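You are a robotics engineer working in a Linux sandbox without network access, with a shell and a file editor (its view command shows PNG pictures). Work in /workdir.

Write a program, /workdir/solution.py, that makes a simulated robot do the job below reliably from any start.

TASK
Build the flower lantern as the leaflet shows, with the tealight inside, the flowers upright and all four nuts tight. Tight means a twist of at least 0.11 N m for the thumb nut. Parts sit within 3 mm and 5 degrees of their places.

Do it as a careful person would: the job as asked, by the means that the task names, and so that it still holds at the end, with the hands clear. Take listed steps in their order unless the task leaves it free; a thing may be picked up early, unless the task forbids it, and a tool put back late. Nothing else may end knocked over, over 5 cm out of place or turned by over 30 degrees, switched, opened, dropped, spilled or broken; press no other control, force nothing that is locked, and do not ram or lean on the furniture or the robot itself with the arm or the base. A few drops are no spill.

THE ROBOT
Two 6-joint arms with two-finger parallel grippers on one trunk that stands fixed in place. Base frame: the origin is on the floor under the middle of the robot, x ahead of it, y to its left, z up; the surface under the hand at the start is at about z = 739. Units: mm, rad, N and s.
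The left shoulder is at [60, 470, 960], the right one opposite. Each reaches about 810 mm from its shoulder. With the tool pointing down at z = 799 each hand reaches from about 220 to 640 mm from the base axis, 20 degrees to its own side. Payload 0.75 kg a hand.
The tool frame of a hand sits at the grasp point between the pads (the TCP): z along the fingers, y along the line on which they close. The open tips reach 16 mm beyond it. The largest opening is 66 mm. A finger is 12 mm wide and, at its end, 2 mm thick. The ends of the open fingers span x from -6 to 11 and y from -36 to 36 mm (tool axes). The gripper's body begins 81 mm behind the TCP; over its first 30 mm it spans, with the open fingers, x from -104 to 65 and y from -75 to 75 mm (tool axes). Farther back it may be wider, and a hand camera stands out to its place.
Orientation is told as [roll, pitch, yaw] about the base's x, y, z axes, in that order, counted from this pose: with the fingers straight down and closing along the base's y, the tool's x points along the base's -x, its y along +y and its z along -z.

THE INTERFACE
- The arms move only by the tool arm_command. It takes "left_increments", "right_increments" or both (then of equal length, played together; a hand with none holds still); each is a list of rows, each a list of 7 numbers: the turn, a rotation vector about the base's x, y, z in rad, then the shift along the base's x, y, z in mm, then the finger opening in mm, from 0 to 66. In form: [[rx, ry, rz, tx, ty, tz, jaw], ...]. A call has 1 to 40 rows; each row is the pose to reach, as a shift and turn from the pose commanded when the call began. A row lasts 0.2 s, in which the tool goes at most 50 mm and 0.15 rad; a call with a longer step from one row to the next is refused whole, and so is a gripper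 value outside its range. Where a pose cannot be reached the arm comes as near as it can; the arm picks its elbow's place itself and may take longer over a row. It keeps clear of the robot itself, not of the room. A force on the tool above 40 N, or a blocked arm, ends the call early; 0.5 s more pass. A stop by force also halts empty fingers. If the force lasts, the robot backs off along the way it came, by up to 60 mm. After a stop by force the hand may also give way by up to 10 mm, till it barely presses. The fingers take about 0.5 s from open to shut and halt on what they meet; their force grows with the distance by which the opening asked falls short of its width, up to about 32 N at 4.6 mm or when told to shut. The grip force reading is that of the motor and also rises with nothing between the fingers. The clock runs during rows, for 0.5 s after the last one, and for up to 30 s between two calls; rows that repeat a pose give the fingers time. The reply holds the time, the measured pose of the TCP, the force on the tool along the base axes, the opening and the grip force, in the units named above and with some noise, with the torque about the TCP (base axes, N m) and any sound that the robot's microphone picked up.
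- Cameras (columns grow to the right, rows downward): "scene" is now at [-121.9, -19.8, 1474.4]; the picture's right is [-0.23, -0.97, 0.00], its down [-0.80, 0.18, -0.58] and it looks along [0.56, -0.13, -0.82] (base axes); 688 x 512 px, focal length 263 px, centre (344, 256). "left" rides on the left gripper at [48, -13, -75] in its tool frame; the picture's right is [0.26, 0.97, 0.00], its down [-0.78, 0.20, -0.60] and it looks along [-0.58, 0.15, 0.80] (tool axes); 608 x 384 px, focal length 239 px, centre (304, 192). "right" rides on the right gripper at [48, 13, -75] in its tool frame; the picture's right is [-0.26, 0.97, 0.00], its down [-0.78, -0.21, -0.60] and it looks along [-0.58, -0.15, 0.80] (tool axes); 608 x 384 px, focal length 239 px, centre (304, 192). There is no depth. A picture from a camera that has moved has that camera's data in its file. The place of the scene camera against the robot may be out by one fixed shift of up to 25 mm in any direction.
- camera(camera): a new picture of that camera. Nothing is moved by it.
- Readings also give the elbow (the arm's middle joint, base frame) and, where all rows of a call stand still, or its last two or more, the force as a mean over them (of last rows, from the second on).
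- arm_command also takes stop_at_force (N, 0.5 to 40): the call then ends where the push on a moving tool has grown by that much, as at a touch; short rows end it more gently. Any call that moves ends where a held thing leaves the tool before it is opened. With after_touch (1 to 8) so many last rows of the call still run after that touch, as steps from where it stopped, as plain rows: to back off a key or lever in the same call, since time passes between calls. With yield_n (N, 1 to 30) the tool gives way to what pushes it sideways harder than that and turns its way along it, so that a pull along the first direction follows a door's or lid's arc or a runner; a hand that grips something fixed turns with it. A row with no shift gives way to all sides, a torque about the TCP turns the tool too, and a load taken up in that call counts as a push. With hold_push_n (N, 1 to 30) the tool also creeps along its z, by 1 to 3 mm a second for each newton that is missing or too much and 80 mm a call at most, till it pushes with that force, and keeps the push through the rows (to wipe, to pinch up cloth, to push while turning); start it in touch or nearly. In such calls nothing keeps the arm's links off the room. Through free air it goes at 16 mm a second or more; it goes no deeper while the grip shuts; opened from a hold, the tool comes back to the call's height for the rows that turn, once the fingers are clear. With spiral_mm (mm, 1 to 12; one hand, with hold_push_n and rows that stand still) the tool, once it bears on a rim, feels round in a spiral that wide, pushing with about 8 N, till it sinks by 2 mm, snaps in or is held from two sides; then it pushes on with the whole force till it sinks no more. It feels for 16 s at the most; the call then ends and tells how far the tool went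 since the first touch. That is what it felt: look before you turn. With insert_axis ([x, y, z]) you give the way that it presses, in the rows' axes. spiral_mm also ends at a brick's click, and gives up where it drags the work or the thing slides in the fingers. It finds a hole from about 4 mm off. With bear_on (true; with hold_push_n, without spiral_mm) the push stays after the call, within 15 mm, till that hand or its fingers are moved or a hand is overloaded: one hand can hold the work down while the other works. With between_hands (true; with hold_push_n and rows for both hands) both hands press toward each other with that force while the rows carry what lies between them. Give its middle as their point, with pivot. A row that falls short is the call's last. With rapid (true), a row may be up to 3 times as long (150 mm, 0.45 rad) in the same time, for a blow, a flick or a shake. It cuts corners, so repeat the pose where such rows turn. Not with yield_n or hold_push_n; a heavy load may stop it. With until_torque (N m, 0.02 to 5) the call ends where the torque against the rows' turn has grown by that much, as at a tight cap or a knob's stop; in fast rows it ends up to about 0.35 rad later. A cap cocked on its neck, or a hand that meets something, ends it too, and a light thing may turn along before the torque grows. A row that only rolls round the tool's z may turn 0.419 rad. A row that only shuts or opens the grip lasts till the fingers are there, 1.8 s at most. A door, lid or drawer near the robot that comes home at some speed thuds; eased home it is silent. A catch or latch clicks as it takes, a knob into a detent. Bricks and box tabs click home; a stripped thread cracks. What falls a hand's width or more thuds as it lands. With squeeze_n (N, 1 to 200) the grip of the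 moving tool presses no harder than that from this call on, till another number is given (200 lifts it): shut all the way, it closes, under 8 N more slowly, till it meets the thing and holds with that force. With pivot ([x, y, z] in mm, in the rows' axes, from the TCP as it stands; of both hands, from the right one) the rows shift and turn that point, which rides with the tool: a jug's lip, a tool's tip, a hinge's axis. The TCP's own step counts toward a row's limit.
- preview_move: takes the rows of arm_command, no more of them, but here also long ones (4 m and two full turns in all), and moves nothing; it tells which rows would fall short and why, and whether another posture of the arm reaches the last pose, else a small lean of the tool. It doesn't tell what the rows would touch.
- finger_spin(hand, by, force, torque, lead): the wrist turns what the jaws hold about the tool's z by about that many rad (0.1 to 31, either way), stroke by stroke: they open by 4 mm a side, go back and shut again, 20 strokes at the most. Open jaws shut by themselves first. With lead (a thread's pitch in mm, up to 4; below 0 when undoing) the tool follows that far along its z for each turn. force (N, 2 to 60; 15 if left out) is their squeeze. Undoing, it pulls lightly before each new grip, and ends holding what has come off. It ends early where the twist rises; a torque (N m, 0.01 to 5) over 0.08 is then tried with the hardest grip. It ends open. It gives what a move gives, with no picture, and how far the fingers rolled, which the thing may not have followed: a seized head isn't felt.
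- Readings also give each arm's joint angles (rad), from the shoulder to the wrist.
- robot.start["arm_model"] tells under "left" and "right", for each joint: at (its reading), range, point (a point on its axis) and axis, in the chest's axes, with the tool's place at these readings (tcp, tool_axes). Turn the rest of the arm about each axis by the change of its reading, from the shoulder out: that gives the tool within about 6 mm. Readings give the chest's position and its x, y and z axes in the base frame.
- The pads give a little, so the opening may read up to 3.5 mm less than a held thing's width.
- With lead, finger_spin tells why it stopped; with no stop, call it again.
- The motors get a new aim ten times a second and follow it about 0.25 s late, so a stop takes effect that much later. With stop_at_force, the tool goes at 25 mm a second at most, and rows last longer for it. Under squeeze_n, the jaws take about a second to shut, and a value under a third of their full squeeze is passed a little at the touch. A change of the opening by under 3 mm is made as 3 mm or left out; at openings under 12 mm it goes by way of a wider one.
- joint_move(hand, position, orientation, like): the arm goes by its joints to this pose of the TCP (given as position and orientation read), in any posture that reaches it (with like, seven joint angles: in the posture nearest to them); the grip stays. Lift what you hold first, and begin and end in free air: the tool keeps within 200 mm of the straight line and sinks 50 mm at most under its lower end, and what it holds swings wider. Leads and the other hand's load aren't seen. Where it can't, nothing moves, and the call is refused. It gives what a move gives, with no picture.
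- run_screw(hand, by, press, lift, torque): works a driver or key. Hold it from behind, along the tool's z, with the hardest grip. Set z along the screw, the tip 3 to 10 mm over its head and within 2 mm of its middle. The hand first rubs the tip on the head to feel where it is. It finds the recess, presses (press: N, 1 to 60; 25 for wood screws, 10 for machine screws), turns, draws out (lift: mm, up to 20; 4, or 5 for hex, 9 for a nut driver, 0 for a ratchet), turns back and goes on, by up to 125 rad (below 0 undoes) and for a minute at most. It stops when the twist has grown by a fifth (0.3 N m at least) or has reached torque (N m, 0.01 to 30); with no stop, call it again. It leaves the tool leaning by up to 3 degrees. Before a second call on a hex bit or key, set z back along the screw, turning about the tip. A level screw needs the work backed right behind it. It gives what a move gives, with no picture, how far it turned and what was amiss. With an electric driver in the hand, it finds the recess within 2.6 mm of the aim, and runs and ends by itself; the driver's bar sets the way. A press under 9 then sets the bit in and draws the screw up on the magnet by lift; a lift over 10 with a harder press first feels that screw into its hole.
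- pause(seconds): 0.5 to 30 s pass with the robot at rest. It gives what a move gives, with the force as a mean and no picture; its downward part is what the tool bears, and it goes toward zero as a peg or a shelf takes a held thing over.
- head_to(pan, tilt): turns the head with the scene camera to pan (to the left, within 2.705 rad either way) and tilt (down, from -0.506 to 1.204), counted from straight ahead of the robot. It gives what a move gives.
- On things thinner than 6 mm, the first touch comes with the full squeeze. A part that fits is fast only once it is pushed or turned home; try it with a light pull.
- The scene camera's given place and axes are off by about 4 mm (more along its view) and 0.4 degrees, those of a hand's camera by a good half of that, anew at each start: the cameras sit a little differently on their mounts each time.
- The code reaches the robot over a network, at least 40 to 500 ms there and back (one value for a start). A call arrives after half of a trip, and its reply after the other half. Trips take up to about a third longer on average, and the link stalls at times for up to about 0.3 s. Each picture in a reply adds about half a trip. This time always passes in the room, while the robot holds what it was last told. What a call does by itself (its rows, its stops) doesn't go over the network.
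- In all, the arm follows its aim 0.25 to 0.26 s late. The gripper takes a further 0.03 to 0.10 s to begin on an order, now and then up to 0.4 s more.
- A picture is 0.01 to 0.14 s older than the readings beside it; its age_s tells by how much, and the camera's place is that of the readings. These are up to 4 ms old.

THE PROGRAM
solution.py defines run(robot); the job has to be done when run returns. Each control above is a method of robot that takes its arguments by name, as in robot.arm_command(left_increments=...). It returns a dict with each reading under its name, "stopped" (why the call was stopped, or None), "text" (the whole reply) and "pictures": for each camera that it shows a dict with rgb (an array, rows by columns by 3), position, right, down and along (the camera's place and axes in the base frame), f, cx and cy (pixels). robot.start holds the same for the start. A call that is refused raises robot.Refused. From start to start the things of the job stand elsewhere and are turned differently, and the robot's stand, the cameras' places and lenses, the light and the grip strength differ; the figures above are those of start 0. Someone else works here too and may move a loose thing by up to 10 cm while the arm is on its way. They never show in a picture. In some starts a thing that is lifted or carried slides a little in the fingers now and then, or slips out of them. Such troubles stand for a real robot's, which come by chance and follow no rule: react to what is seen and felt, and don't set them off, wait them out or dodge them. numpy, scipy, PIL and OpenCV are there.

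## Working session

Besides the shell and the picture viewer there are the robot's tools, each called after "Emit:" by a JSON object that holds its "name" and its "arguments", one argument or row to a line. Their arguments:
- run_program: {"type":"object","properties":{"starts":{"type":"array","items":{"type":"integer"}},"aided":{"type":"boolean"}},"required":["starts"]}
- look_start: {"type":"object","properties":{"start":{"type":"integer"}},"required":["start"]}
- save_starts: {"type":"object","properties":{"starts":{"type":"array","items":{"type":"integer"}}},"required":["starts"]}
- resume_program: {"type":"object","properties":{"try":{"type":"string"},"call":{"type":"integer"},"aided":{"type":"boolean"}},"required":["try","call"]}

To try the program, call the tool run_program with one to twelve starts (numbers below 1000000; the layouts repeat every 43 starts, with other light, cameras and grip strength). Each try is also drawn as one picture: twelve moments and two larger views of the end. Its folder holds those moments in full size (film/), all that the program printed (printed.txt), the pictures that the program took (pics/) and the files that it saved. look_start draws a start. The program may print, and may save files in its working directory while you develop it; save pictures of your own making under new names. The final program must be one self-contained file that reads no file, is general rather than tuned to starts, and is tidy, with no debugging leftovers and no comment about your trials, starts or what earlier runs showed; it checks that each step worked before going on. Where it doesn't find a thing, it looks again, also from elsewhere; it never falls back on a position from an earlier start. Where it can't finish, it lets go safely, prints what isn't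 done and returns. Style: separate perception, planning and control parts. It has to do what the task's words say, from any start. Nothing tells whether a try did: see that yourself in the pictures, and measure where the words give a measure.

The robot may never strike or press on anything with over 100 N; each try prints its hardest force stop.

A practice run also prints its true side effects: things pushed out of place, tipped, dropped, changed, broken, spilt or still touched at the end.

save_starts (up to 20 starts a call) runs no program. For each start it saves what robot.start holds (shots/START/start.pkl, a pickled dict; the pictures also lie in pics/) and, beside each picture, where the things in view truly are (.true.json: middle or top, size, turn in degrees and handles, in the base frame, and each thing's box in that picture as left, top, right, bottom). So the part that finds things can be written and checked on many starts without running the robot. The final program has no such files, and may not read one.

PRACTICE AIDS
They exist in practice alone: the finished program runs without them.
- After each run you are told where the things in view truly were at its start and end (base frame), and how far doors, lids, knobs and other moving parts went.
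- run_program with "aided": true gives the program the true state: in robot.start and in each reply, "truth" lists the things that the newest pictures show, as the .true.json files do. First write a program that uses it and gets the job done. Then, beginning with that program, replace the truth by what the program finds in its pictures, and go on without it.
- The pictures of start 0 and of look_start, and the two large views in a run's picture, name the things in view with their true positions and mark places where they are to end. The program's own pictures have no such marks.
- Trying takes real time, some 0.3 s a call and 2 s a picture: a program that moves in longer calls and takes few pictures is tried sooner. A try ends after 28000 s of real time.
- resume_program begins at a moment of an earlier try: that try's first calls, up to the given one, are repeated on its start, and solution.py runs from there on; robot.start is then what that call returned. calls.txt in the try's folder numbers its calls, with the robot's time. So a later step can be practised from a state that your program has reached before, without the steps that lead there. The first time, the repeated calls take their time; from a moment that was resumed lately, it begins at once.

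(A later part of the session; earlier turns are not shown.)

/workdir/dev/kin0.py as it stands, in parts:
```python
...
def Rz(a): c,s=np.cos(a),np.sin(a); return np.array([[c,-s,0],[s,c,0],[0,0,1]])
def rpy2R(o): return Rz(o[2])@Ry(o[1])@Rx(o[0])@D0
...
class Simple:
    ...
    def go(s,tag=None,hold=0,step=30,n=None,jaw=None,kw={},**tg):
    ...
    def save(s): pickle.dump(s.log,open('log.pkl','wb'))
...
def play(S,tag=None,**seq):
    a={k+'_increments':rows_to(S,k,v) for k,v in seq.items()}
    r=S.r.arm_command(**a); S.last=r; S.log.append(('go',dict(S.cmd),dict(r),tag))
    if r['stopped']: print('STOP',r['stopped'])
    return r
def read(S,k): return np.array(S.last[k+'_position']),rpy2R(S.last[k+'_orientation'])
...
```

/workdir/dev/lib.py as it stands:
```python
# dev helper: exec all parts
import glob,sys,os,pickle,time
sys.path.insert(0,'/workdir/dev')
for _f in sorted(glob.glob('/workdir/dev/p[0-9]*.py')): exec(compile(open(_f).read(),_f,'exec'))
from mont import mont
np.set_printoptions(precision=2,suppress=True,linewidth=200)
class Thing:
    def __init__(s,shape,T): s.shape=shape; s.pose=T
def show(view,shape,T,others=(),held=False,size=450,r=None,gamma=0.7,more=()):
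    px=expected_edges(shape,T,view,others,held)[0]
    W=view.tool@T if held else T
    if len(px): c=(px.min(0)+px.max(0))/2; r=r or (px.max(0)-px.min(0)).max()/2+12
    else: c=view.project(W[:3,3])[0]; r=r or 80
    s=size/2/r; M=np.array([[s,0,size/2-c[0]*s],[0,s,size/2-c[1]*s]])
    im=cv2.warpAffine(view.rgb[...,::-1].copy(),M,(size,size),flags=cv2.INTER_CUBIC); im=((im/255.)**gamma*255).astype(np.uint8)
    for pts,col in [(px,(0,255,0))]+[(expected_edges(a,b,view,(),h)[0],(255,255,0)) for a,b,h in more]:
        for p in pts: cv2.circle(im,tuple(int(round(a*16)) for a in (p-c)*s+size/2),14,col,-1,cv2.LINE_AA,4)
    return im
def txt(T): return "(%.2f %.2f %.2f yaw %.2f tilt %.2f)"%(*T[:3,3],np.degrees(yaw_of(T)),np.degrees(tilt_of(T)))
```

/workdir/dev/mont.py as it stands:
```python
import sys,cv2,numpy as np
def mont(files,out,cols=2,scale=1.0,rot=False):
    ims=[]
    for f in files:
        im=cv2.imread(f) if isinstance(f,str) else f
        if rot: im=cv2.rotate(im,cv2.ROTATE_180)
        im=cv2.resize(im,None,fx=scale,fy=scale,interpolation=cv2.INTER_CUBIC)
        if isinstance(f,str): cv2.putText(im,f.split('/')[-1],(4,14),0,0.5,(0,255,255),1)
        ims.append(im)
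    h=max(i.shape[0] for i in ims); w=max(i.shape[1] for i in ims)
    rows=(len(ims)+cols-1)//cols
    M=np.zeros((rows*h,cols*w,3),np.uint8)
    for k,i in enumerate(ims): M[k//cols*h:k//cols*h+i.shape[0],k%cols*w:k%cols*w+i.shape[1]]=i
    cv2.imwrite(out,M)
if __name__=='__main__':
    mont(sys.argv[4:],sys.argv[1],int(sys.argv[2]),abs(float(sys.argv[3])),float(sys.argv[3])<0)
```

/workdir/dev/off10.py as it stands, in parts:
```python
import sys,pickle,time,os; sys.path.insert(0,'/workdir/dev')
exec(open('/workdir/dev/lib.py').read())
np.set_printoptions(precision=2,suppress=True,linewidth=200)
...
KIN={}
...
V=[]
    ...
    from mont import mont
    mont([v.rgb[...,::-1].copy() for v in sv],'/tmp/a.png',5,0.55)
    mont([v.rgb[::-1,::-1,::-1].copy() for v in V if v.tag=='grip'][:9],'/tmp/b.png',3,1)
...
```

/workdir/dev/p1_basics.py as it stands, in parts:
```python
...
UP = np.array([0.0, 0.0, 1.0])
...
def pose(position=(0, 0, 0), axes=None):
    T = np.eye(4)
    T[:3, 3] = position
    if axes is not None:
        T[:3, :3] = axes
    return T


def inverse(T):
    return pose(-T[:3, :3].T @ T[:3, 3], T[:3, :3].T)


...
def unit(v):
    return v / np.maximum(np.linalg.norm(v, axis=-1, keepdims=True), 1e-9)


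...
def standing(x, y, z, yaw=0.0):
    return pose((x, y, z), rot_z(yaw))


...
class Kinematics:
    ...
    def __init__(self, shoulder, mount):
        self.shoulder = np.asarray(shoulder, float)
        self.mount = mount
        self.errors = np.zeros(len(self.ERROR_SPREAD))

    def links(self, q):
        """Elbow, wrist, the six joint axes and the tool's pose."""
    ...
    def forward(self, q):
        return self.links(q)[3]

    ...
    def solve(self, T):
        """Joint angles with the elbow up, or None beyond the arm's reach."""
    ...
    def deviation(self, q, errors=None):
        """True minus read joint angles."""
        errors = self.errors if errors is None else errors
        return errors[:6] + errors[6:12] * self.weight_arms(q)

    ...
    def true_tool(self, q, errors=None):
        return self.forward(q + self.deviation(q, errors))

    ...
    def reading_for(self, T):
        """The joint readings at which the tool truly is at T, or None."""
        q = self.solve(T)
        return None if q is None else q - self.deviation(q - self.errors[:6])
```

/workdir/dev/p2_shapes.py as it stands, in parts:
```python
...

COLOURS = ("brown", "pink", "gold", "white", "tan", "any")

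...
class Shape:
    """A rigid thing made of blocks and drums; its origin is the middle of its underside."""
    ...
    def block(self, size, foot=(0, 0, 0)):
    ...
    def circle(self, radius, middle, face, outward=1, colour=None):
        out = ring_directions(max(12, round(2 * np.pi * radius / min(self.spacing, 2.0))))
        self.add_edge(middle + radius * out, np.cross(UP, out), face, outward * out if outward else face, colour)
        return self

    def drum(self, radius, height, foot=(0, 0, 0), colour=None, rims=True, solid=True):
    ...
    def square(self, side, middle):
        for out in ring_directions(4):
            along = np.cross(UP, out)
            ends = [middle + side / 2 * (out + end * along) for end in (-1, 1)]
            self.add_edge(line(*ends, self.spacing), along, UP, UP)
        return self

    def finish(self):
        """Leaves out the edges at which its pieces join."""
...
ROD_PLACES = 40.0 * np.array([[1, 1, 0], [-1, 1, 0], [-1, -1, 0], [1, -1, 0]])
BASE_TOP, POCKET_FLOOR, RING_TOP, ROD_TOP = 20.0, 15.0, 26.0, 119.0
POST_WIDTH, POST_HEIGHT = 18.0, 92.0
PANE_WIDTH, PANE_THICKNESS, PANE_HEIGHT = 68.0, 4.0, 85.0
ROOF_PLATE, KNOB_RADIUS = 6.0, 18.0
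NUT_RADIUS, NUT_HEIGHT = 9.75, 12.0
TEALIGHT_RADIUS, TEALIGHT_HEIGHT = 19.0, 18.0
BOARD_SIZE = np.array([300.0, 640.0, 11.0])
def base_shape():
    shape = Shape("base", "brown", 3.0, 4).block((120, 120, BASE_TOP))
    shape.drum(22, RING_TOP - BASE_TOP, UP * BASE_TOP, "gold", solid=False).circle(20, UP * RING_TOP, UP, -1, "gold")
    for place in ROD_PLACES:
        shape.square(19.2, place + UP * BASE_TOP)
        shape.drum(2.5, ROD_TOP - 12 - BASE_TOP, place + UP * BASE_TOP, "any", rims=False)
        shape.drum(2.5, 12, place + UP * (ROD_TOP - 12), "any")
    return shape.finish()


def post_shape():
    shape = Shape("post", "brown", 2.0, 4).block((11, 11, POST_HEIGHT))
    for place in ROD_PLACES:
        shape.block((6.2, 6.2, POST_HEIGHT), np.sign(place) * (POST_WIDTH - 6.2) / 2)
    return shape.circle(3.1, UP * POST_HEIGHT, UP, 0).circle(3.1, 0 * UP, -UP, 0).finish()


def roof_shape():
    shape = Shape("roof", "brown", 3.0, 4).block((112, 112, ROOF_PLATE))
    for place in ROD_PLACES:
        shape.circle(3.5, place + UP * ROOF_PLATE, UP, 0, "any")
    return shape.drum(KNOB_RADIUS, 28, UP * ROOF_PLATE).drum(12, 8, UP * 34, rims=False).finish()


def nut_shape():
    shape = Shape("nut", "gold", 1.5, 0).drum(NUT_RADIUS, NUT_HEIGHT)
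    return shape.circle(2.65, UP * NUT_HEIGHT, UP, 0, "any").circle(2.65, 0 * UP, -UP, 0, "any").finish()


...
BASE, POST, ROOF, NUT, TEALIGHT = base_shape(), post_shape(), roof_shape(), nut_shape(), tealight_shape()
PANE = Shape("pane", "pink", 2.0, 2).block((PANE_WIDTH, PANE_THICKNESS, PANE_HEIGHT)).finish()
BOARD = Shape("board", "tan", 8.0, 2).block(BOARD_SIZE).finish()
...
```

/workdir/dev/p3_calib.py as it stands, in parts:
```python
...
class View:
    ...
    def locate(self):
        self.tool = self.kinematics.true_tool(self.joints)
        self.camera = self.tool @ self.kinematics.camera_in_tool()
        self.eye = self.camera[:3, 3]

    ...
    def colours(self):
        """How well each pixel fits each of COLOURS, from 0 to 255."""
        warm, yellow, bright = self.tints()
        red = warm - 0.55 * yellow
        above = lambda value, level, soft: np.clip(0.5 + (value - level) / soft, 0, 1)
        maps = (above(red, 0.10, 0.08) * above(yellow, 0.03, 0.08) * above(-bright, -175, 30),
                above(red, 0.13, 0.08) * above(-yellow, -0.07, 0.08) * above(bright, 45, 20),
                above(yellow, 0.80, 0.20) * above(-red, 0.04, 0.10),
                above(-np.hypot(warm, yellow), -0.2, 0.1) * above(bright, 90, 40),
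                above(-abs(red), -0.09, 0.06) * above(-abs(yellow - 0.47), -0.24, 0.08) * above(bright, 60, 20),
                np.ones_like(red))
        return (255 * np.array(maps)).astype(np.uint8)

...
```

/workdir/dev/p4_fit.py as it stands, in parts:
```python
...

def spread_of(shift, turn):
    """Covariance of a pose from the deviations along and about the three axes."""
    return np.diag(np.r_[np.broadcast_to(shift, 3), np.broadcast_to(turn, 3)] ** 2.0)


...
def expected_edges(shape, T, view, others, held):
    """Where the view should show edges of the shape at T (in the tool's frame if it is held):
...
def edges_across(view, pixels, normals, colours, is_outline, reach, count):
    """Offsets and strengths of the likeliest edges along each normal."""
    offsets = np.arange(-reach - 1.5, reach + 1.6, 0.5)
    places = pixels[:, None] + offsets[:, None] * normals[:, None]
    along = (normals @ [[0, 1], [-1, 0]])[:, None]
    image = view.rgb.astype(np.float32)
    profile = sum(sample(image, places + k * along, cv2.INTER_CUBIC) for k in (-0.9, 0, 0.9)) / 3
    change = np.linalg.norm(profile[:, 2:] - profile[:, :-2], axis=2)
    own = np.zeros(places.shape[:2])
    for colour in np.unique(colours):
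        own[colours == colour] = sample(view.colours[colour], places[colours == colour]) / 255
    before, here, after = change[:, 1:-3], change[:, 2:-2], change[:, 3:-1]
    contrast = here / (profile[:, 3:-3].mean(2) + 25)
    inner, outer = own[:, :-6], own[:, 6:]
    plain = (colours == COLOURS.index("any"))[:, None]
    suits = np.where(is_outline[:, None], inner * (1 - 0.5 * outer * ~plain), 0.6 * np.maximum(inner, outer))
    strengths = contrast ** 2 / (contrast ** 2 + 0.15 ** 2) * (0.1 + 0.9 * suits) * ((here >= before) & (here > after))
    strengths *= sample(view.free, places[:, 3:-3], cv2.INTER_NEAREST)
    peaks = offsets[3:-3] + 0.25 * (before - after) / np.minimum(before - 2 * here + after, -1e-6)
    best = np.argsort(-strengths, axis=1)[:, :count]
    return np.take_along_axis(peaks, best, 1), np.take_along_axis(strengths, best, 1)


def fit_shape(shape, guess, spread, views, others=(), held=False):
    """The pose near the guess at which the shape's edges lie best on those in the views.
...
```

```bash
cd /workdir; export OMP_NUM_THREADS=1 OPENBLAS_NUM_THREADS=1
python3 - <<'E'
s=open('/workdir/dev/p1_basics.py').read()
s=s.replace('''        self.errors = np.zeros(len(self.ERROR_SPREAD))
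''','''        self.errors = np.zeros(len(self.ERROR_SPREAD))
        self.stand = np.eye(4)  # the robot's frame in one that is truly level
''').replace("return self.forward(q + self.deviation(q, errors))","return self.stand @ self.forward(q + self.deviation(q, errors))").replace("        q = self.solve(T)\n        return None if q is None else q - self.dev","        q = self.solve(inverse(self.stand) @ T)\n        return None if q is None else q - self.dev")
open('/workdir/dev/p1_basics.py','w').write(s)
E
cat > /tmp/x.py <<'E'
__name__='x'; exec(open('/workdir/dev/off10.py').read())
C=[v for v in V if v.tag=='close']; r=np.radians
allv=sv+C
f=fit_shape(BOARD,standing(377,-16,739),spread_of([3,3,3],[0.01,0.01,0.01]),allv); print(txt(f.pose),f.support)
top=f.pose@pose((0,0,11)); S=standing(375,-20,750)@inverse(top)
for k in KIN: KIN[k].stand=S
for v in V: v.locate()
from scipy.optimize import minimize
def score(sh,g,views,sp):
    f=fit_shape(sh,g,sp,views); tot=0;n=0
    for v in views:
        px,nr,col,o,l,sl=expected_edges(sh,f.pose,v,(),False)
        if len(px)<8: continue
        pk,stg=edges_across(v,px,nr,col,o,3,3); l=np.minimum(l,3)
        tot+=np.log1p((stg*np.exp(-0.5*(pk/0.5)**2)).max(1)/0.2)@l; n+=l.sum()
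    return tot/n,f
def tune(name,make,p,g,views,steps,tilt=0.002):
    sp=spread_of([.7,.7,.15],[tilt,tilt,0.01]); p=dict(p)
    g=fit_shape(make(**p),g,spread_of([2,2,.15],[tilt,tilt,0.03]),views).pose; g[2,3]=750
    for it in range(2):
        for k,st in steps.items():
            xs=p[k]+st*np.arange(-3,4)/(1+it); sc=[score(make(**{**p,k:x}),g,views,sp)[0] for x in xs]; p[k]=round(float(xs[np.argmax(sc)]),2)
            if it: print('  ',k,p[k],np.round(np.array(sc)*100,1))
    s,f=score(make(**p),g,views,sp); print(name,p,s,txt(f.pose)); return [show(views[i],make(**p),f.pose) for i in (0,1)]
def post(w,core,lip,bore,h):
    shape = Shape("post", "brown", 1.0, 4).block((core, core, h))
    for place in ROD_PLACES: shape.block((lip,lip,h), np.sign(place) * (w - lip) / 2)
    return shape.circle(bore, UP * h, UP, 0,'any').finish()
def base(w,top,ro,ri,rt,pk,rr,rtop,tip,tr,sp):
    shape = Shape("base", "brown", 2.0, 4).block((w, w, top))
    shape.drum(ro, rt - top, UP * top, "gold", solid=False).circle(ri, UP * rt, UP, -1, "gold")
    for place in ROD_PLACES*sp/40:
        shape.square(pk, place + UP * top)
        shape.drum(rr, rtop - tip - top, place + UP * top, "any", rims=False)
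        shape.drum(tr, tip, place + UP * (rtop - tip), "any")
    return shape.finish()
def roof(w,t,hole,kr,kh):
    shape = Shape("roof", "brown", 2.0, 4).block((w, w, t))
    for place in ROD_PLACES: shape.circle(hole, place + UP * t, UP, 0, "any")
    return shape.drum(kr, kh-t, UP * t).circle(kr,UP*t,UP,0).finish()
def nut(r,h,hole,ch):
    return Shape("nut", "gold", 1, 0).drum(r, h-2*ch,UP*ch).circle(r-ch,UP*h,UP,0).circle(hole, UP * h, UP, 0, "any").finish()
def tea(r,h): return Shape("t", "white", 1, 0).drum(r, h).finish()
def pane(w,t,h): return Shape("p", "pink", 1.5, 0).block((w,t,h)).finish()
ims=[]
ims+=tune('post',post,dict(w=18,core=11,lip=6.2,bore=3.1,h=92),standing(400,183,750),C[0:4],dict(h=.4,w=.2,core=.3,lip=.2,bore=.15))
ims+=tune('base',base,dict(w=120,top=20,ro=22,ri=20,rt=26,pk=19.2,rr=2.5,rtop=119,tip=12,tr=2.5,sp=40),standing(307,-18,750,r(-99)),C[16:20],dict(top=.5,w=.3,rt=.7,ro=.3,ri=.3,pk=.3,sp=.2,rr=.15,tr=.15,rtop=.7,tip=1))
ims+=tune('roof',roof,dict(w=112,t=6,hole=3.5,kr=18,kh=34),standing(302,166,750,r(-19)),C[4:8],dict(t=.5,w=.3,hole=.2,kh=1,kr=.3))
ims+=tune('nut',nut,dict(r=10,h=12,hole=2.65,ch=.8),standing(337,-199,750),C[8:12],dict(r=.2,h=.4,ch=.2,hole=.15))
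ims+=tune('tea',tea,dict(r=19,h=18),standing(523,37,750),C[20:22]+sv,dict(h=1.5,r=.2))
ims+=tune('pane',pane,dict(w=68,t=3.4,h=85),standing(445,-196,750),C[12:16]+C[8:12],dict(t=.3,w=.3,h=.5),0.03)
mont(ims,'/tmp/a.png',4)
E
python3 /tmp/x.py
```

```text
(377.73 -16.50 739.65 yaw 0.35 tilt 0.51) 0.5703716757279802
   h 92.4 [100.5 101.1 101.4 101.8 101.6 101.6 101.5]
   w 17.8 [ 97.1  99.5 100.9 101.8 101.4  99.5  96.9]
   core 11.0 [100.4 100.9 101.3 101.8 101.4 101.  100.5]
   lip 6.5 [ 93.9  97.   99.8 101.8 101.9  99.7  97. ]
   bore 3.02 [100.8 101.5 101.9 101.9 101.5 100.9  99.9]
post {'w': 17.8, 'core': 11.0, 'lip': 6.5, 'bore': 3.02, 'h': 92.4} 1.0190246983909672 (400.14 183.43 750.30 yaw 0.06 tilt 0.05)
   top 20.0 [116.5 117.  117.4 117.7 117.  116.3 115.4]
   w 120.0 [115.6 116.7 117.3 117.7 117.2 116.2 114.9]
   rt 22.85 [118.5 118.4 118.2 117.7 116.7 115.7 114.7]
   ro 22.3 [117.2 117.6 118.2 118.5 118.5 118.6 117.7]
   ri 19.4 [114.5 116.5 117.9 118.6 118.9 119.2 118.3]
   pk 20.55 [118.  118.1 118.6 119.2 119.4 120.  120.1]
   sp 40.2 [117.2 118.7 119.7 120.1 119.1 117.9 115.7]
   rr 2.35 [117.1 119.  119.7 120.1 119.6 118.8 117.1]
   tr 2.35 [119.  119.4 119.8 120.1 119.9 119.  118.3]
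   rtop 118.3 [118.7 118.9 119.7 120.1 119.8 119.9 119.4]
   tip 10.5 [120.  120.  120.1 120.1 119.9 120.1 120.1]
base {'w': 120.0, 'top': 20.0, 'ro': 22.3, 'ri': 19.4, 'rt': 22.85, 'pk': 20.55, 'rr': 2.35, 'rtop': 118.3, 'tip': 10.5, 'tr': 2.35, 'sp': 40.2} 1.2011573288030684 (307.09 -17.70 749.72 yaw -99.19 tilt 0.13)
   t 5.5 [130.4 130.9 130.8 130.  128.8 127.  124.8]
   w 112.3 [124.8 128.4 130.4 130.9 129.7 127.2 123.7]
   hole 3.6 [127.3 128.7 130.  130.9 131.  130.3 129. ]
   kh 35.0 [124.  127.1 129.7 131.  130.6 128.8 125.7]
   kr 18.0 [110.3 119.3 127.3 131.  128.6 123.3 118.8]
roof {'w': 112.3, 't': 5.5, 'hole': 3.6, 'kr': 18.0, 'kh': 35.0} 1.3102119587839054 (302.40 166.06 750.42 yaw -18.79 tilt 0.04)
   r 10.0 [81.1 86.4 91.6 94.4 93.5 87.7 80.7]
   h 10.6 [94.4 94.6 94.7 94.4 94.  94.  93.2]
   ch 0.5 [91.8 93.6 95.  94.7 92.3 88.4 83.6]
   hole 2.8 [93.  94.  94.7 95.  94.3 93.6 92.1]
nut {'r': 10.0, 'h': 10.6, 'hole': 2.8, 'ch': 0.5} 0.9498377446200983 (337.15 -199.64 750.03 yaw 0.00 tilt 0.05)
   h 18.75 [ 72.5  88.7 105.7 116.1 117.4 112.2 105.9]
   r 19.0 [108.2 113.5 116.9 117.4 114.7 109.4 102.2]
tea {'r': 19.0, 'h': 18.75} 1.1742905146966138 (523.46 37.18 751.13 yaw -0.00 tilt 0.13)
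   t 4.0 [62.3 65.  68.8 73.2 75.6 75.9 74.2]
   w 66.65 [77.  76.5 76.2 75.9 75.2 74.8 74.1]
   h 84.25 [77.8 77.4 77.2 77.  76.7 76.5 74.9]
pane {'w': 66.65, 't': 4.0, 'h': 84.25} 0.7779442845935909 (446.32 -194.23 749.68 yaw 0.41 tilt 2.43)
```

View /tmp/a.png

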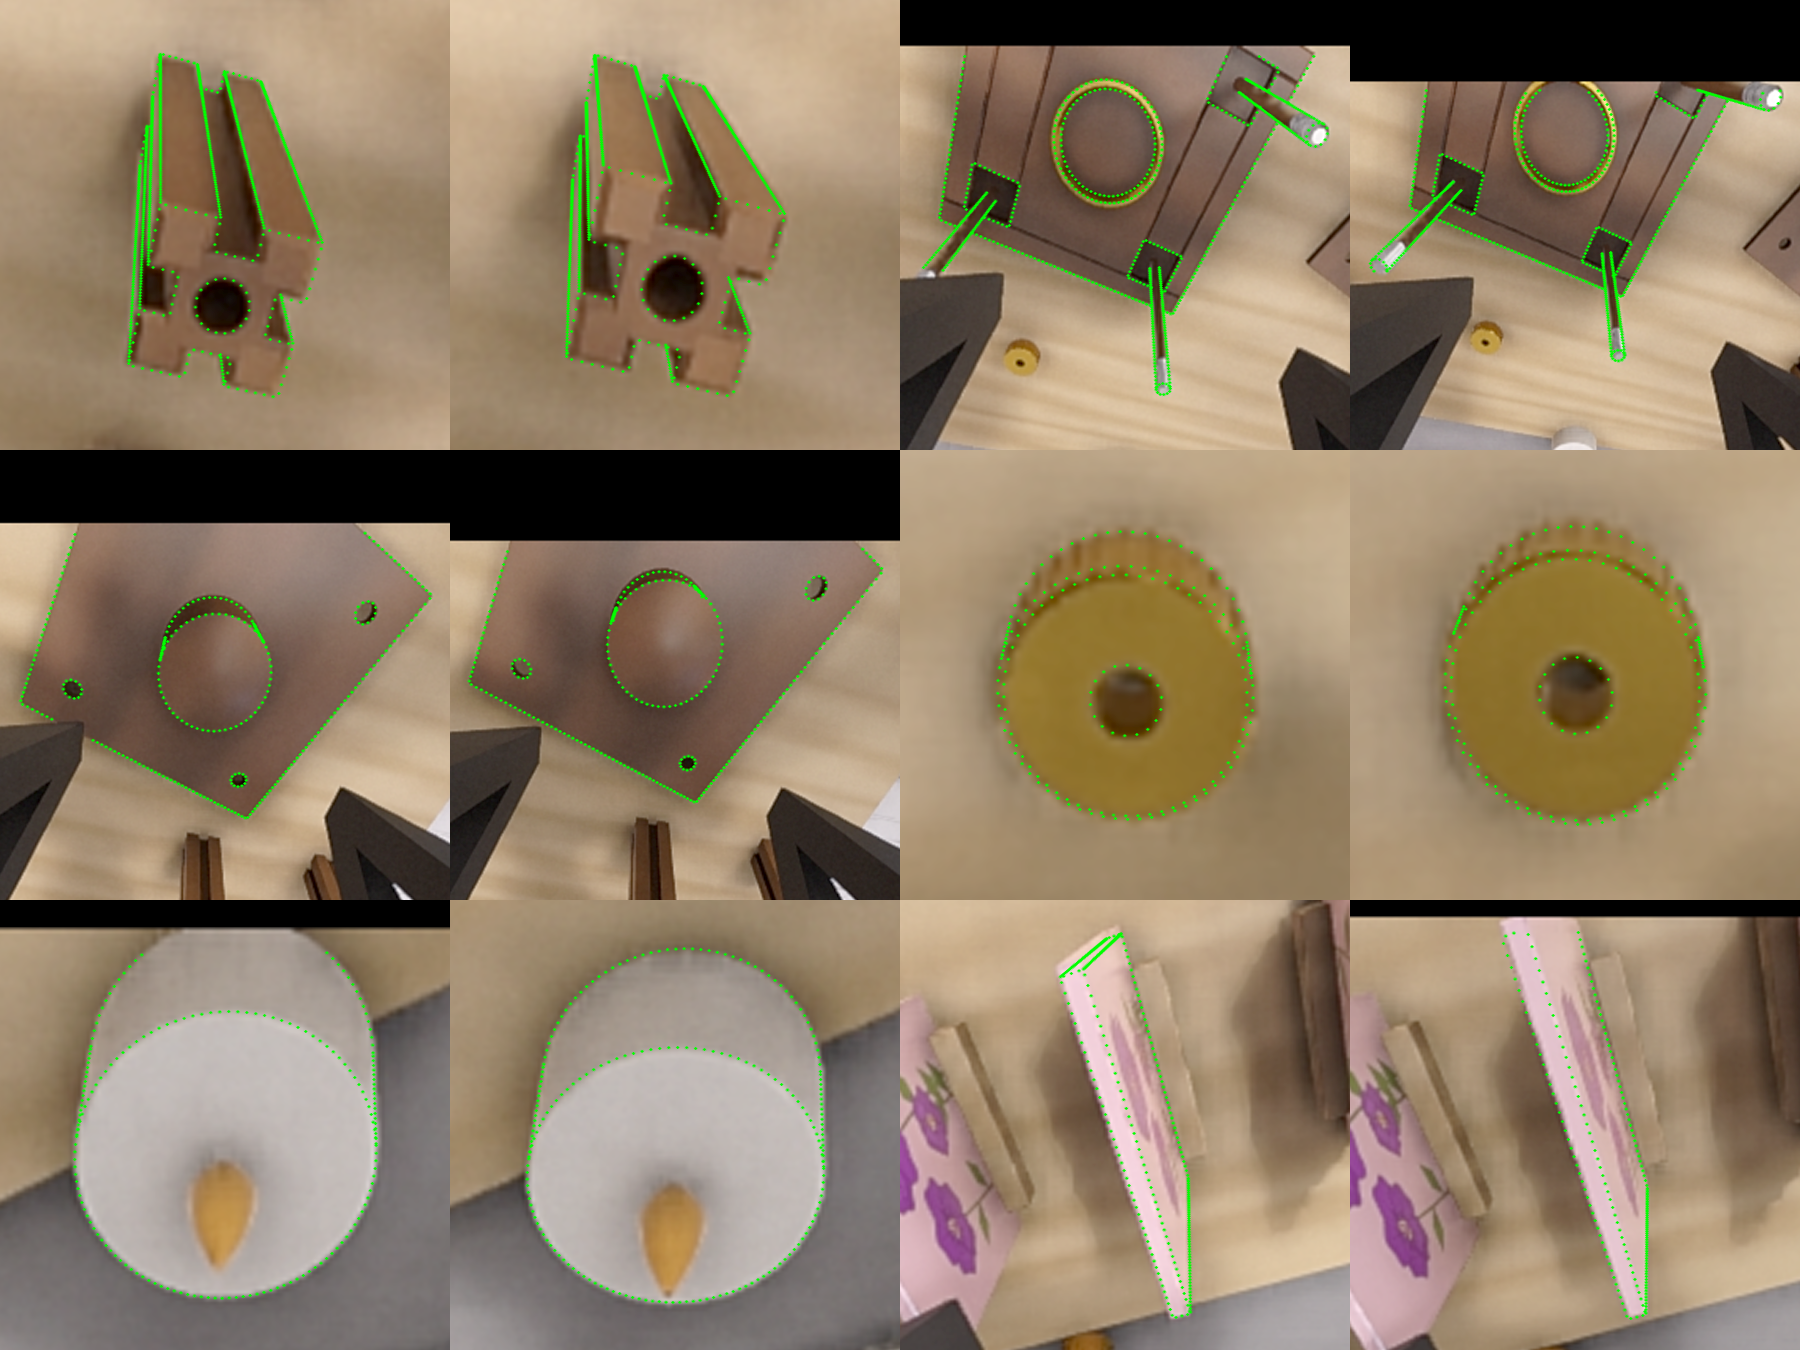

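```bash
cd /workdir; export OMP_NUM_THREADS=1 OPENBLAS_NUM_THREADS=1; cat >> dev/lib.py <<'E'
def classpic(v):
    c=v.colours.astype(np.float32)/255; pal=np.array([[0,60,160],[255,80,255],[0,255,255],[255,255,255],[90,130,110]],np.float32)
    im=np.clip(np.tensordot(c[:5].transpose(1,2,0),pal,1),0,255); im[v.free==0]*=0.4; return im.astype(np.uint8)
E
cat >> dev/off10.py <<'E'
def level():
    f=fit_shape(BOARD,standing(377,-16,739),spread_of([3,3,3],[0.01,0.01,0.01]),[v for v in V if v.tag in('survey','close')])
    S=standing(375,-20,750.4)@inverse(f.pose@pose((0,0,11)))
    for k in KIN: KIN[k].stand=S
    for v in V: v.locate()
E
cat > /tmp/x.py <<'E'
__name__='x'; exec(open('/workdir/dev/off10.py').read()); level()
C=[v for v in V if v.tag=='close']; r=np.radians
ims=[]
for v in (C[12],C[15],C[19]): ims+=[v.rgb[...,::-1].copy(),classpic(v)]
mont(ims[0::2]+ims[1::2],'/tmp/a.png',3)
B=standing(307.09,-17.7,750.4,r(-99.19))
R=Shape('r','gold',2,0).circle(22.5,UP*20,UP,0).circle(20,UP*24,UP,0).circle(22.5,UP*24,UP,0); R.skin=np.eye(3); R.finish()
c=[(abs(unit(v.eye-B[:3,3])[2]),i) for i,v in enumerate(V) if len(expected_edges(R,B,v,(),False)[0])>190]
mont([show(V[i],R,B,r=32) for _,i in sorted(c)[:4]],'/tmp/b.png',4); print(sorted(c)[:4])
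E
python3 /tmp/x.py
```

```text
[(np.float64(0.5465685412831304), 53), (np.float64(0.6317443937328755), 49), (np.float64(0.7165178951792655), 10), (np.float64(0.7369993882615209), 1)]
```

View /tmp/a.png

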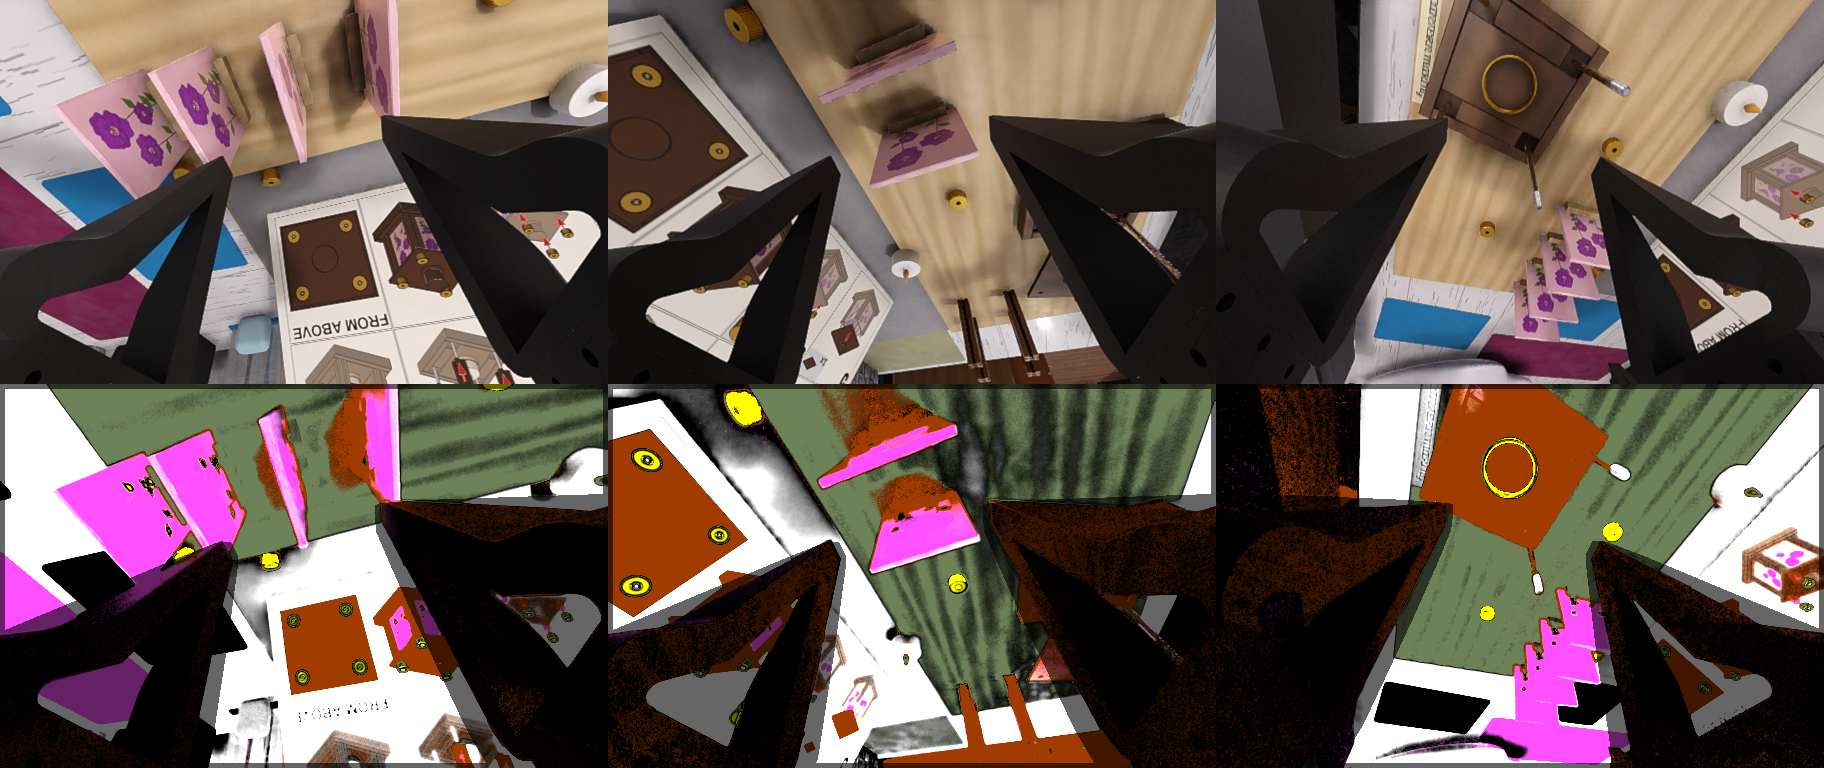

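View /tmp/b.png

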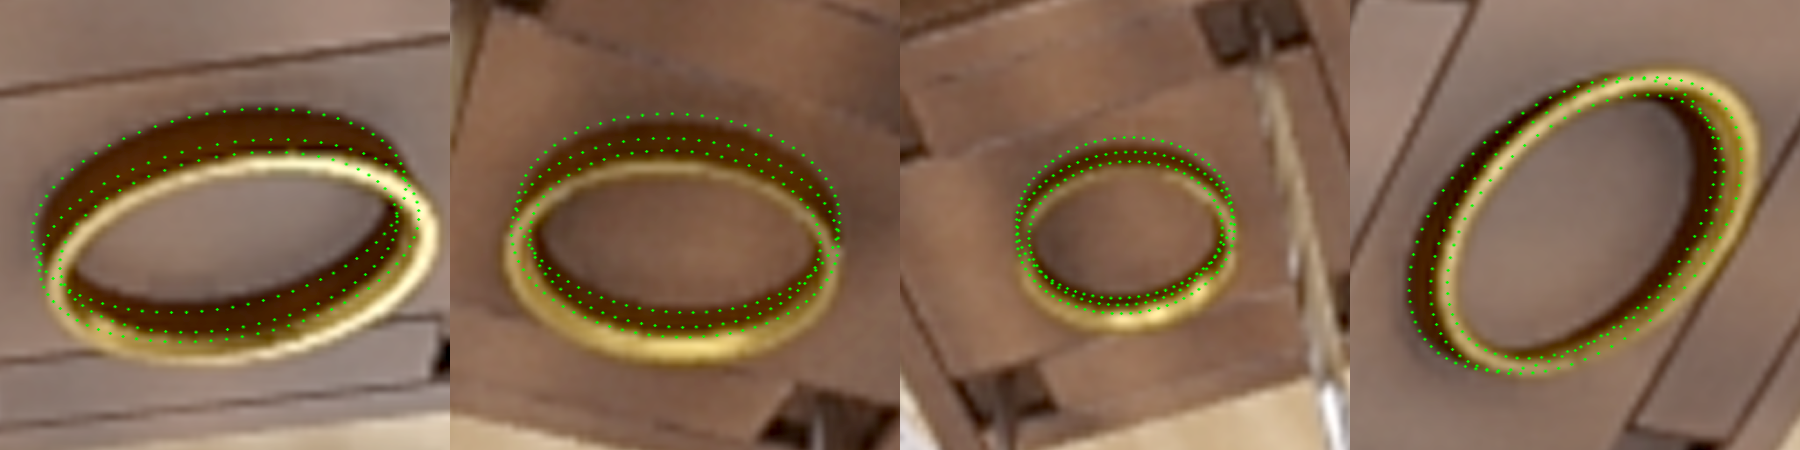

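```bash
cd /workdir; export OMP_NUM_THREADS=1 OPENBLAS_NUM_THREADS=1; python3 - <<'E'
s=open('/workdir/dev/p2_shapes.py').read()
s=s.replace('("brown", "pink", "gold", "white", "tan", "any")','("brown", "pink", "reddish", "gold", "white", "tan", "any")')
s=s.replace("20.0, 15.0, 26.0, 119.0","20.0, 15.0, 28.0, 119.0").replace("ROOF_PLATE, KNOB_RADIUS = 6.0","ROOF_PLATE, KNOB_RADIUS = 5.0").replace("NUT_HEIGHT = 9.75, 12.0","NUT_HEIGHT = 10.0, 11.5").replace("19.0, 18.0","19.0, 19.5")
s=s.replace('''    shape.drum(22, RING_TOP - BASE_TOP, UP * BASE_TOP, "gold", solid=False).circle(20, UP * RING_TOP, UP, -1, "gold")
''','''    shape.drum(22.4, RING_TOP - BASE_TOP, UP * BASE_TOP, "gold", rims=False, solid=False)
    shape.circle(22.5, UP * (RING_TOP - 1), UP, 1, "gold").circle(19.9, UP * (RING_TOP - 1), UP, -1, "gold")
''').replace("shape.square(19.2,","shape.square(20.5,").replace("shape.drum(2.5,","shape.drum(2.4,")
s=s.replace("shape.block((6.2, 6.2, POST_HEIGHT), np.sign(place) * (POST_WIDTH - 6.2) / 2)","shape.block((6.5, 6.5, POST_HEIGHT), np.sign(place) * (POST_WIDTH - 6.5) / 2)").replace("shape.circle(3.1, UP * POST_HEIGHT, UP, 0).circle(3.1, 0 * UP, -UP, 0)",'shape.circle(3.0, UP * POST_HEIGHT, UP, 0, "any").circle(3.0, 0 * UP, -UP, 0, "any")')
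s=s.replace("shape.circle(3.5,","shape.circle(3.6,").replace("return shape.drum(KNOB_RADIUS, 28, UP * ROOF_PLATE).drum(12, 8, UP * 34, rims=False).finish()","shape.drum(KNOB_RADIUS, 30, UP * ROOF_PLATE).circle(KNOB_RADIUS, UP * ROOF_PLATE, UP, 0)\n    return shape.drum(10, 7, UP * 35, rims=False).finish()")
s=s.replace('''    shape = Shape("nut", "gold", 1.5, 0).drum(NUT_RADIUS, NUT_HEIGHT)
    return shape.circle(2.65, UP * NUT_HEIGHT, UP, 0, "any").circle(2.65, 0 * UP, -UP, 0, "any").finish()
''','''    shape = Shape("nut", "gold", 1.5, 0).drum(NUT_RADIUS, NUT_HEIGHT - 1.2, 0.6 * UP)
    for level, face in ((0, -UP), (NUT_HEIGHT, UP)):
        shape.circle(2.75, UP * level, face, 0, "any").circle(NUT_RADIUS - 0.6, UP * level, face, 0)
    return shape.finish()
''').replace('Shape("pane", "pink"','Shape("pane", "reddish"')
open('/workdir/dev/p2_shapes.py','w').write(s)
s=open('/workdir/dev/p3_calib.py').read()
s=s.replace('''                above(yellow, 0.80''','''                above(red, 0.10, 0.08),
                above(yellow, 0.80''')
open('/workdir/dev/p3_calib.py','w').write(s)
s=open('/workdir/dev/p4_fit.py').read()
s=s.replace("    change = np.linalg.norm(profile[:, 2:] - profile[:, :-2], axis=2)\n","    change = np.linalg.norm((profile[:, 2:] - profile[:, :-2]) @ HUE_STRESSED, axis=2)\n")
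s=s.replace("def spread_of(","HUE_STRESSED = 2 * np.eye(3) - np.ones((3, 3)) / 3  # so that shadows count for less\n\n\ndef spread_of(",1)
open('/workdir/dev/p4_fit.py','w').write(s)
s=open('/workdir/dev/lib.py').read().replace("c[:5].transpose","c[[0,1,3,4,5]].transpose")
open('/workdir/dev/lib.py','w').write(s)
E
cat > /tmp/x.py <<'E'
__name__='x'; exec(open('/workdir/dev/off10.py').read()); level()
C=[v for v in V if v.tag=='close']; r=np.radians
ims=[]
for sh,g,idx in [(POST,standing(400,183,750),range(0,4)),(ROOF,standing(302,166,750,r(-19)),range(4,8)),(NUT,standing(337,-199,750),range(8,12)),(PANE,standing(445,-196,750),range(12,16)),(BASE,standing(307,-18,750,r(-99)),range(16,20)),(TEALIGHT,standing(523,37,750),range(20,22))]:
    sp=spread_of([5,5,1],[0.02,0.02,0.08])
    t=time.time(); f=fit_shape(sh,g,sp,[C[i] for i in idx]); print(sh.name,txt(f.pose),'%.2f %d'%(f.support,f.seen),'%.2fs'%(time.time()-t))
    t=time.time(); f2=fit_shape(sh,g,sp,sv); print('   survey',txt(f2.pose),'%.2f %d'%(f2.support,f2.seen),'%.2fs'%(time.time()-t))
    if sh is PANE:
      for i in idx:
        f1=fit_shape(sh,f.pose,spread_of([2,2,.3],[0.02,0.003,0.03]),[C[i]]); print('     ',i,txt(f1.pose),'%.2f %d'%(f1.support,f1.seen))
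        ims+= [show(C[i],sh,f.pose)]
mont(ims,'/tmp/a.png',4)
E
python3 /tmp/x.py
cat > solution.py <<'E'
import sys; sys.path.insert(0,'/workdir/dev')
from kin0 import *
def run(robot):
    S=Simple(robot)
    try: body(S)
    finally: S.save()
def body(S):
    P=np.array([340,60,950.]); R=rpy2R([0,-0.1,-0.9])
    S.go(left=(P+[0,0,30],R),right=([330,-330,1010],rpy2R([0,0,0])),hold=2)
    S.go(left=(P,R),hold=5)
    u=np.array([280,-410,0.]); u/=np.linalg.norm(u); t=np.cross([0,0,1],u)
    for kick in (0,1):
      for name,d in (('tan',t),('rad',u)):
        S.go(left=(P+[0,0,30],R),hold=2); S.go(left=(P,R),hold=5)
        n=16; st=0.3 if name=='tan' else 0.6
        for i in list(range(n))+list(range(n,-4,-1)):
            p=P+d*st*i
            play(S,(name,kick,i*st),left=[(p,R@Rz(0.02*kick)),(p,R)])
E
```

```text
post (400.21 183.44 751.22 yaw 0.08 tilt 0.05) 0.86 1838 0.15s
   survey (400.05 183.23 750.61 yaw 0.10 tilt 0.09) 0.89 3401 0.24s
roof (302.37 166.11 751.82 yaw -18.80 tilt 0.13) 0.90 2699 0.11s
   survey (301.91 166.18 751.23 yaw -18.79 tilt 0.08) 0.92 6362 0.24s
nut (337.24 -199.27 750.10 yaw 0.96 tilt 2.07) 0.87 1330 0.08s
   survey (337.10 -199.75 750.92 yaw -0.02 tilt 0.56) 0.75 1129 0.13s
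pane (445.32 -194.19 747.95 yaw 0.23 tilt 2.52) 0.81 1484 0.09s
   survey (445.83 -195.23 750.54 yaw 0.30 tilt 1.84) 0.80 2376 0.17s
      12 (445.40 -194.55 748.21 yaw 0.22 tilt 2.36) 0.85 401
      13 (445.63 -193.92 748.00 yaw 0.11 tilt 2.45) 0.88 347
      14 (445.20 -194.27 748.06 yaw 0.18 tilt 2.42) 0.86 366
      15 (445.45 -193.99 748.16 yaw 0.07 tilt 2.80) 0.84 369
base (307.21 -17.58 750.26 yaw -99.22 tilt 0.05) 0.89 5357 0.21s
   survey (306.83 -18.29 750.41 yaw -99.23 tilt 0.06) 0.87 13162 0.47s
tealight (523.37 37.39 751.47 yaw -0.00 tilt 0.18) 0.89 641 0.05s
   survey (523.30 37.02 751.15 yaw 0.00 tilt 0.62) 0.88 1420 0.16s
```

View /tmp/a.png

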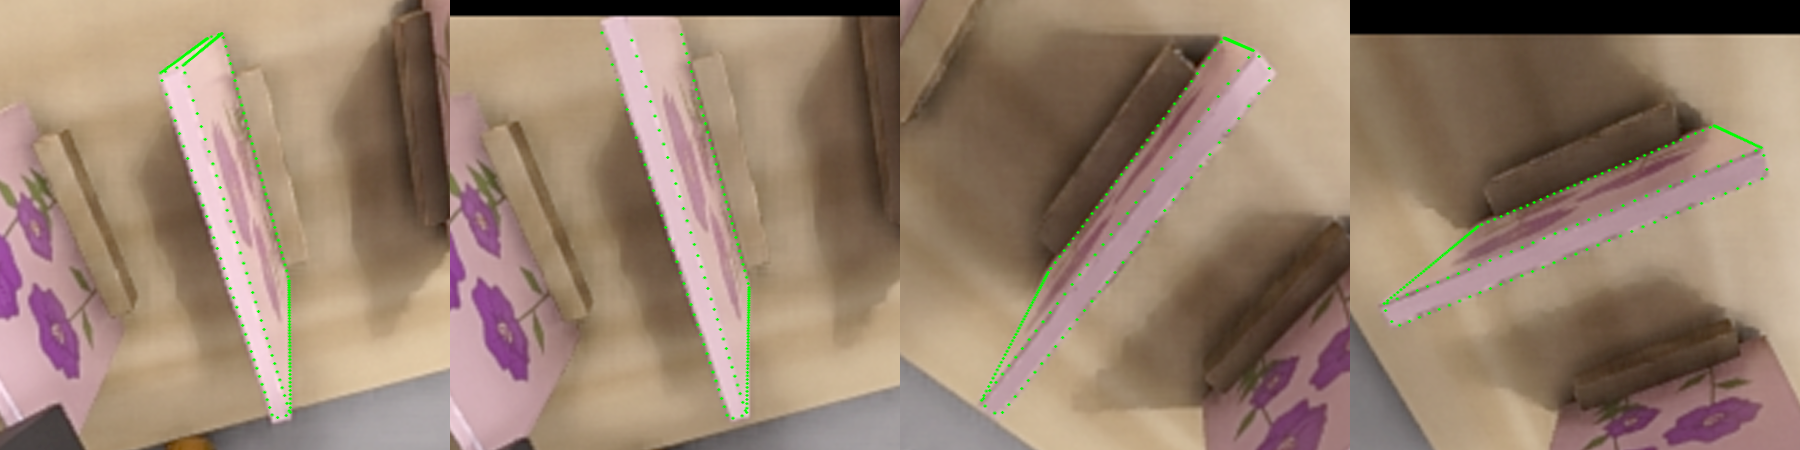

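Emit:
{"name": "run_program", "arguments": {
  "starts": [3],
  "aided": true
}}

```text
start 3: the program ran to its end; ended at 185 s after 154 calls; force stops 0; side effects: none; picture: runs/011_start3/film.png
truly, at the start (base frame, mm): lantern base middle [307.0, -18.0, 809.0], turned -99.0 degrees; battery tealight middle [523.0, 37.0, 769.0], turned 12.0 degrees; lantern roof middle [302.0, 166.0, 771.0], turned -19.0 degrees; grooved post middle [475.0, 255.0, 796.0], turned -90.0 degrees; flower pane middle [445.0, -140.0, 793.0], turned 0.0 degrees; grooved post middle [475.0, 183.0, 796.0], turned -90.0 degrees; flower pane middle [445.0, -196.0, 793.0], turned 0.0 degrees; grooved post middle [400.0, 255.0, 796.0], turned -90.0 degrees; flower pane middle [445.0, -252.0, 793.0], turned 0.0 degrees; grooved post middle [400.0, 183.0, 796.0], turned -90.0 degrees; flower pane middle [445.0, -308.0, 793.0], turned 0.0 degrees; thumb nut middle [337.0, -199.0, 756.0], turned -39.0 degrees; thumb nut middle [433.0, -44.0, 756.0], turned 175.0 degrees; thumb nut middle [536.0, -246.0, 752.0], turned -30.0 degrees; lantern making board middle [375.0, -20.0, 752.0], turned -90.0 degrees; grey silicone mat middle [478.0, -3.0, 741.0], turned 180.0 degrees
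truly, at the end (base frame, mm): lantern base middle [307.0, -18.0, 809.0], turned -99.0 degrees; battery tealight middle [523.0, 37.0, 769.0], turned 12.0 degrees; lantern roof middle [302.0, 166.0, 771.0], turned -19.0 degrees; grooved post middle [475.0, 255.0, 796.0], turned -90.0 degrees; flower pane middle [445.0, -140.0, 793.0], turned 0.0 degrees; grooved post middle [475.0, 183.0, 796.0], turned -90.0 degrees; flower pane middle [445.0, -196.0, 793.0], turned 0.0 degrees; grooved post middle [400.0, 255.0, 796.0], turned -90.0 degrees; flower pane middle [445.0, -252.0, 793.0], turned 0.0 degrees; grooved post middle [400.0, 183.0, 796.0], turned -90.0 degrees; flower pane middle [445.0, -308.0, 793.0], turned 0.0 degrees; thumb nut middle [337.0, -199.0, 756.0], turned -39.0 degrees; thumb nut middle [433.0, -44.0, 756.0], turned 175.0 degrees; thumb nut middle [504.0, -323.0, 757.0], turned 21.0 degrees; thumb nut middle [536.0, -246.0, 752.0], turned -30.0 degrees; lantern making board middle [375.0, -20.0, 752.0], turned -90.0 degrees
```

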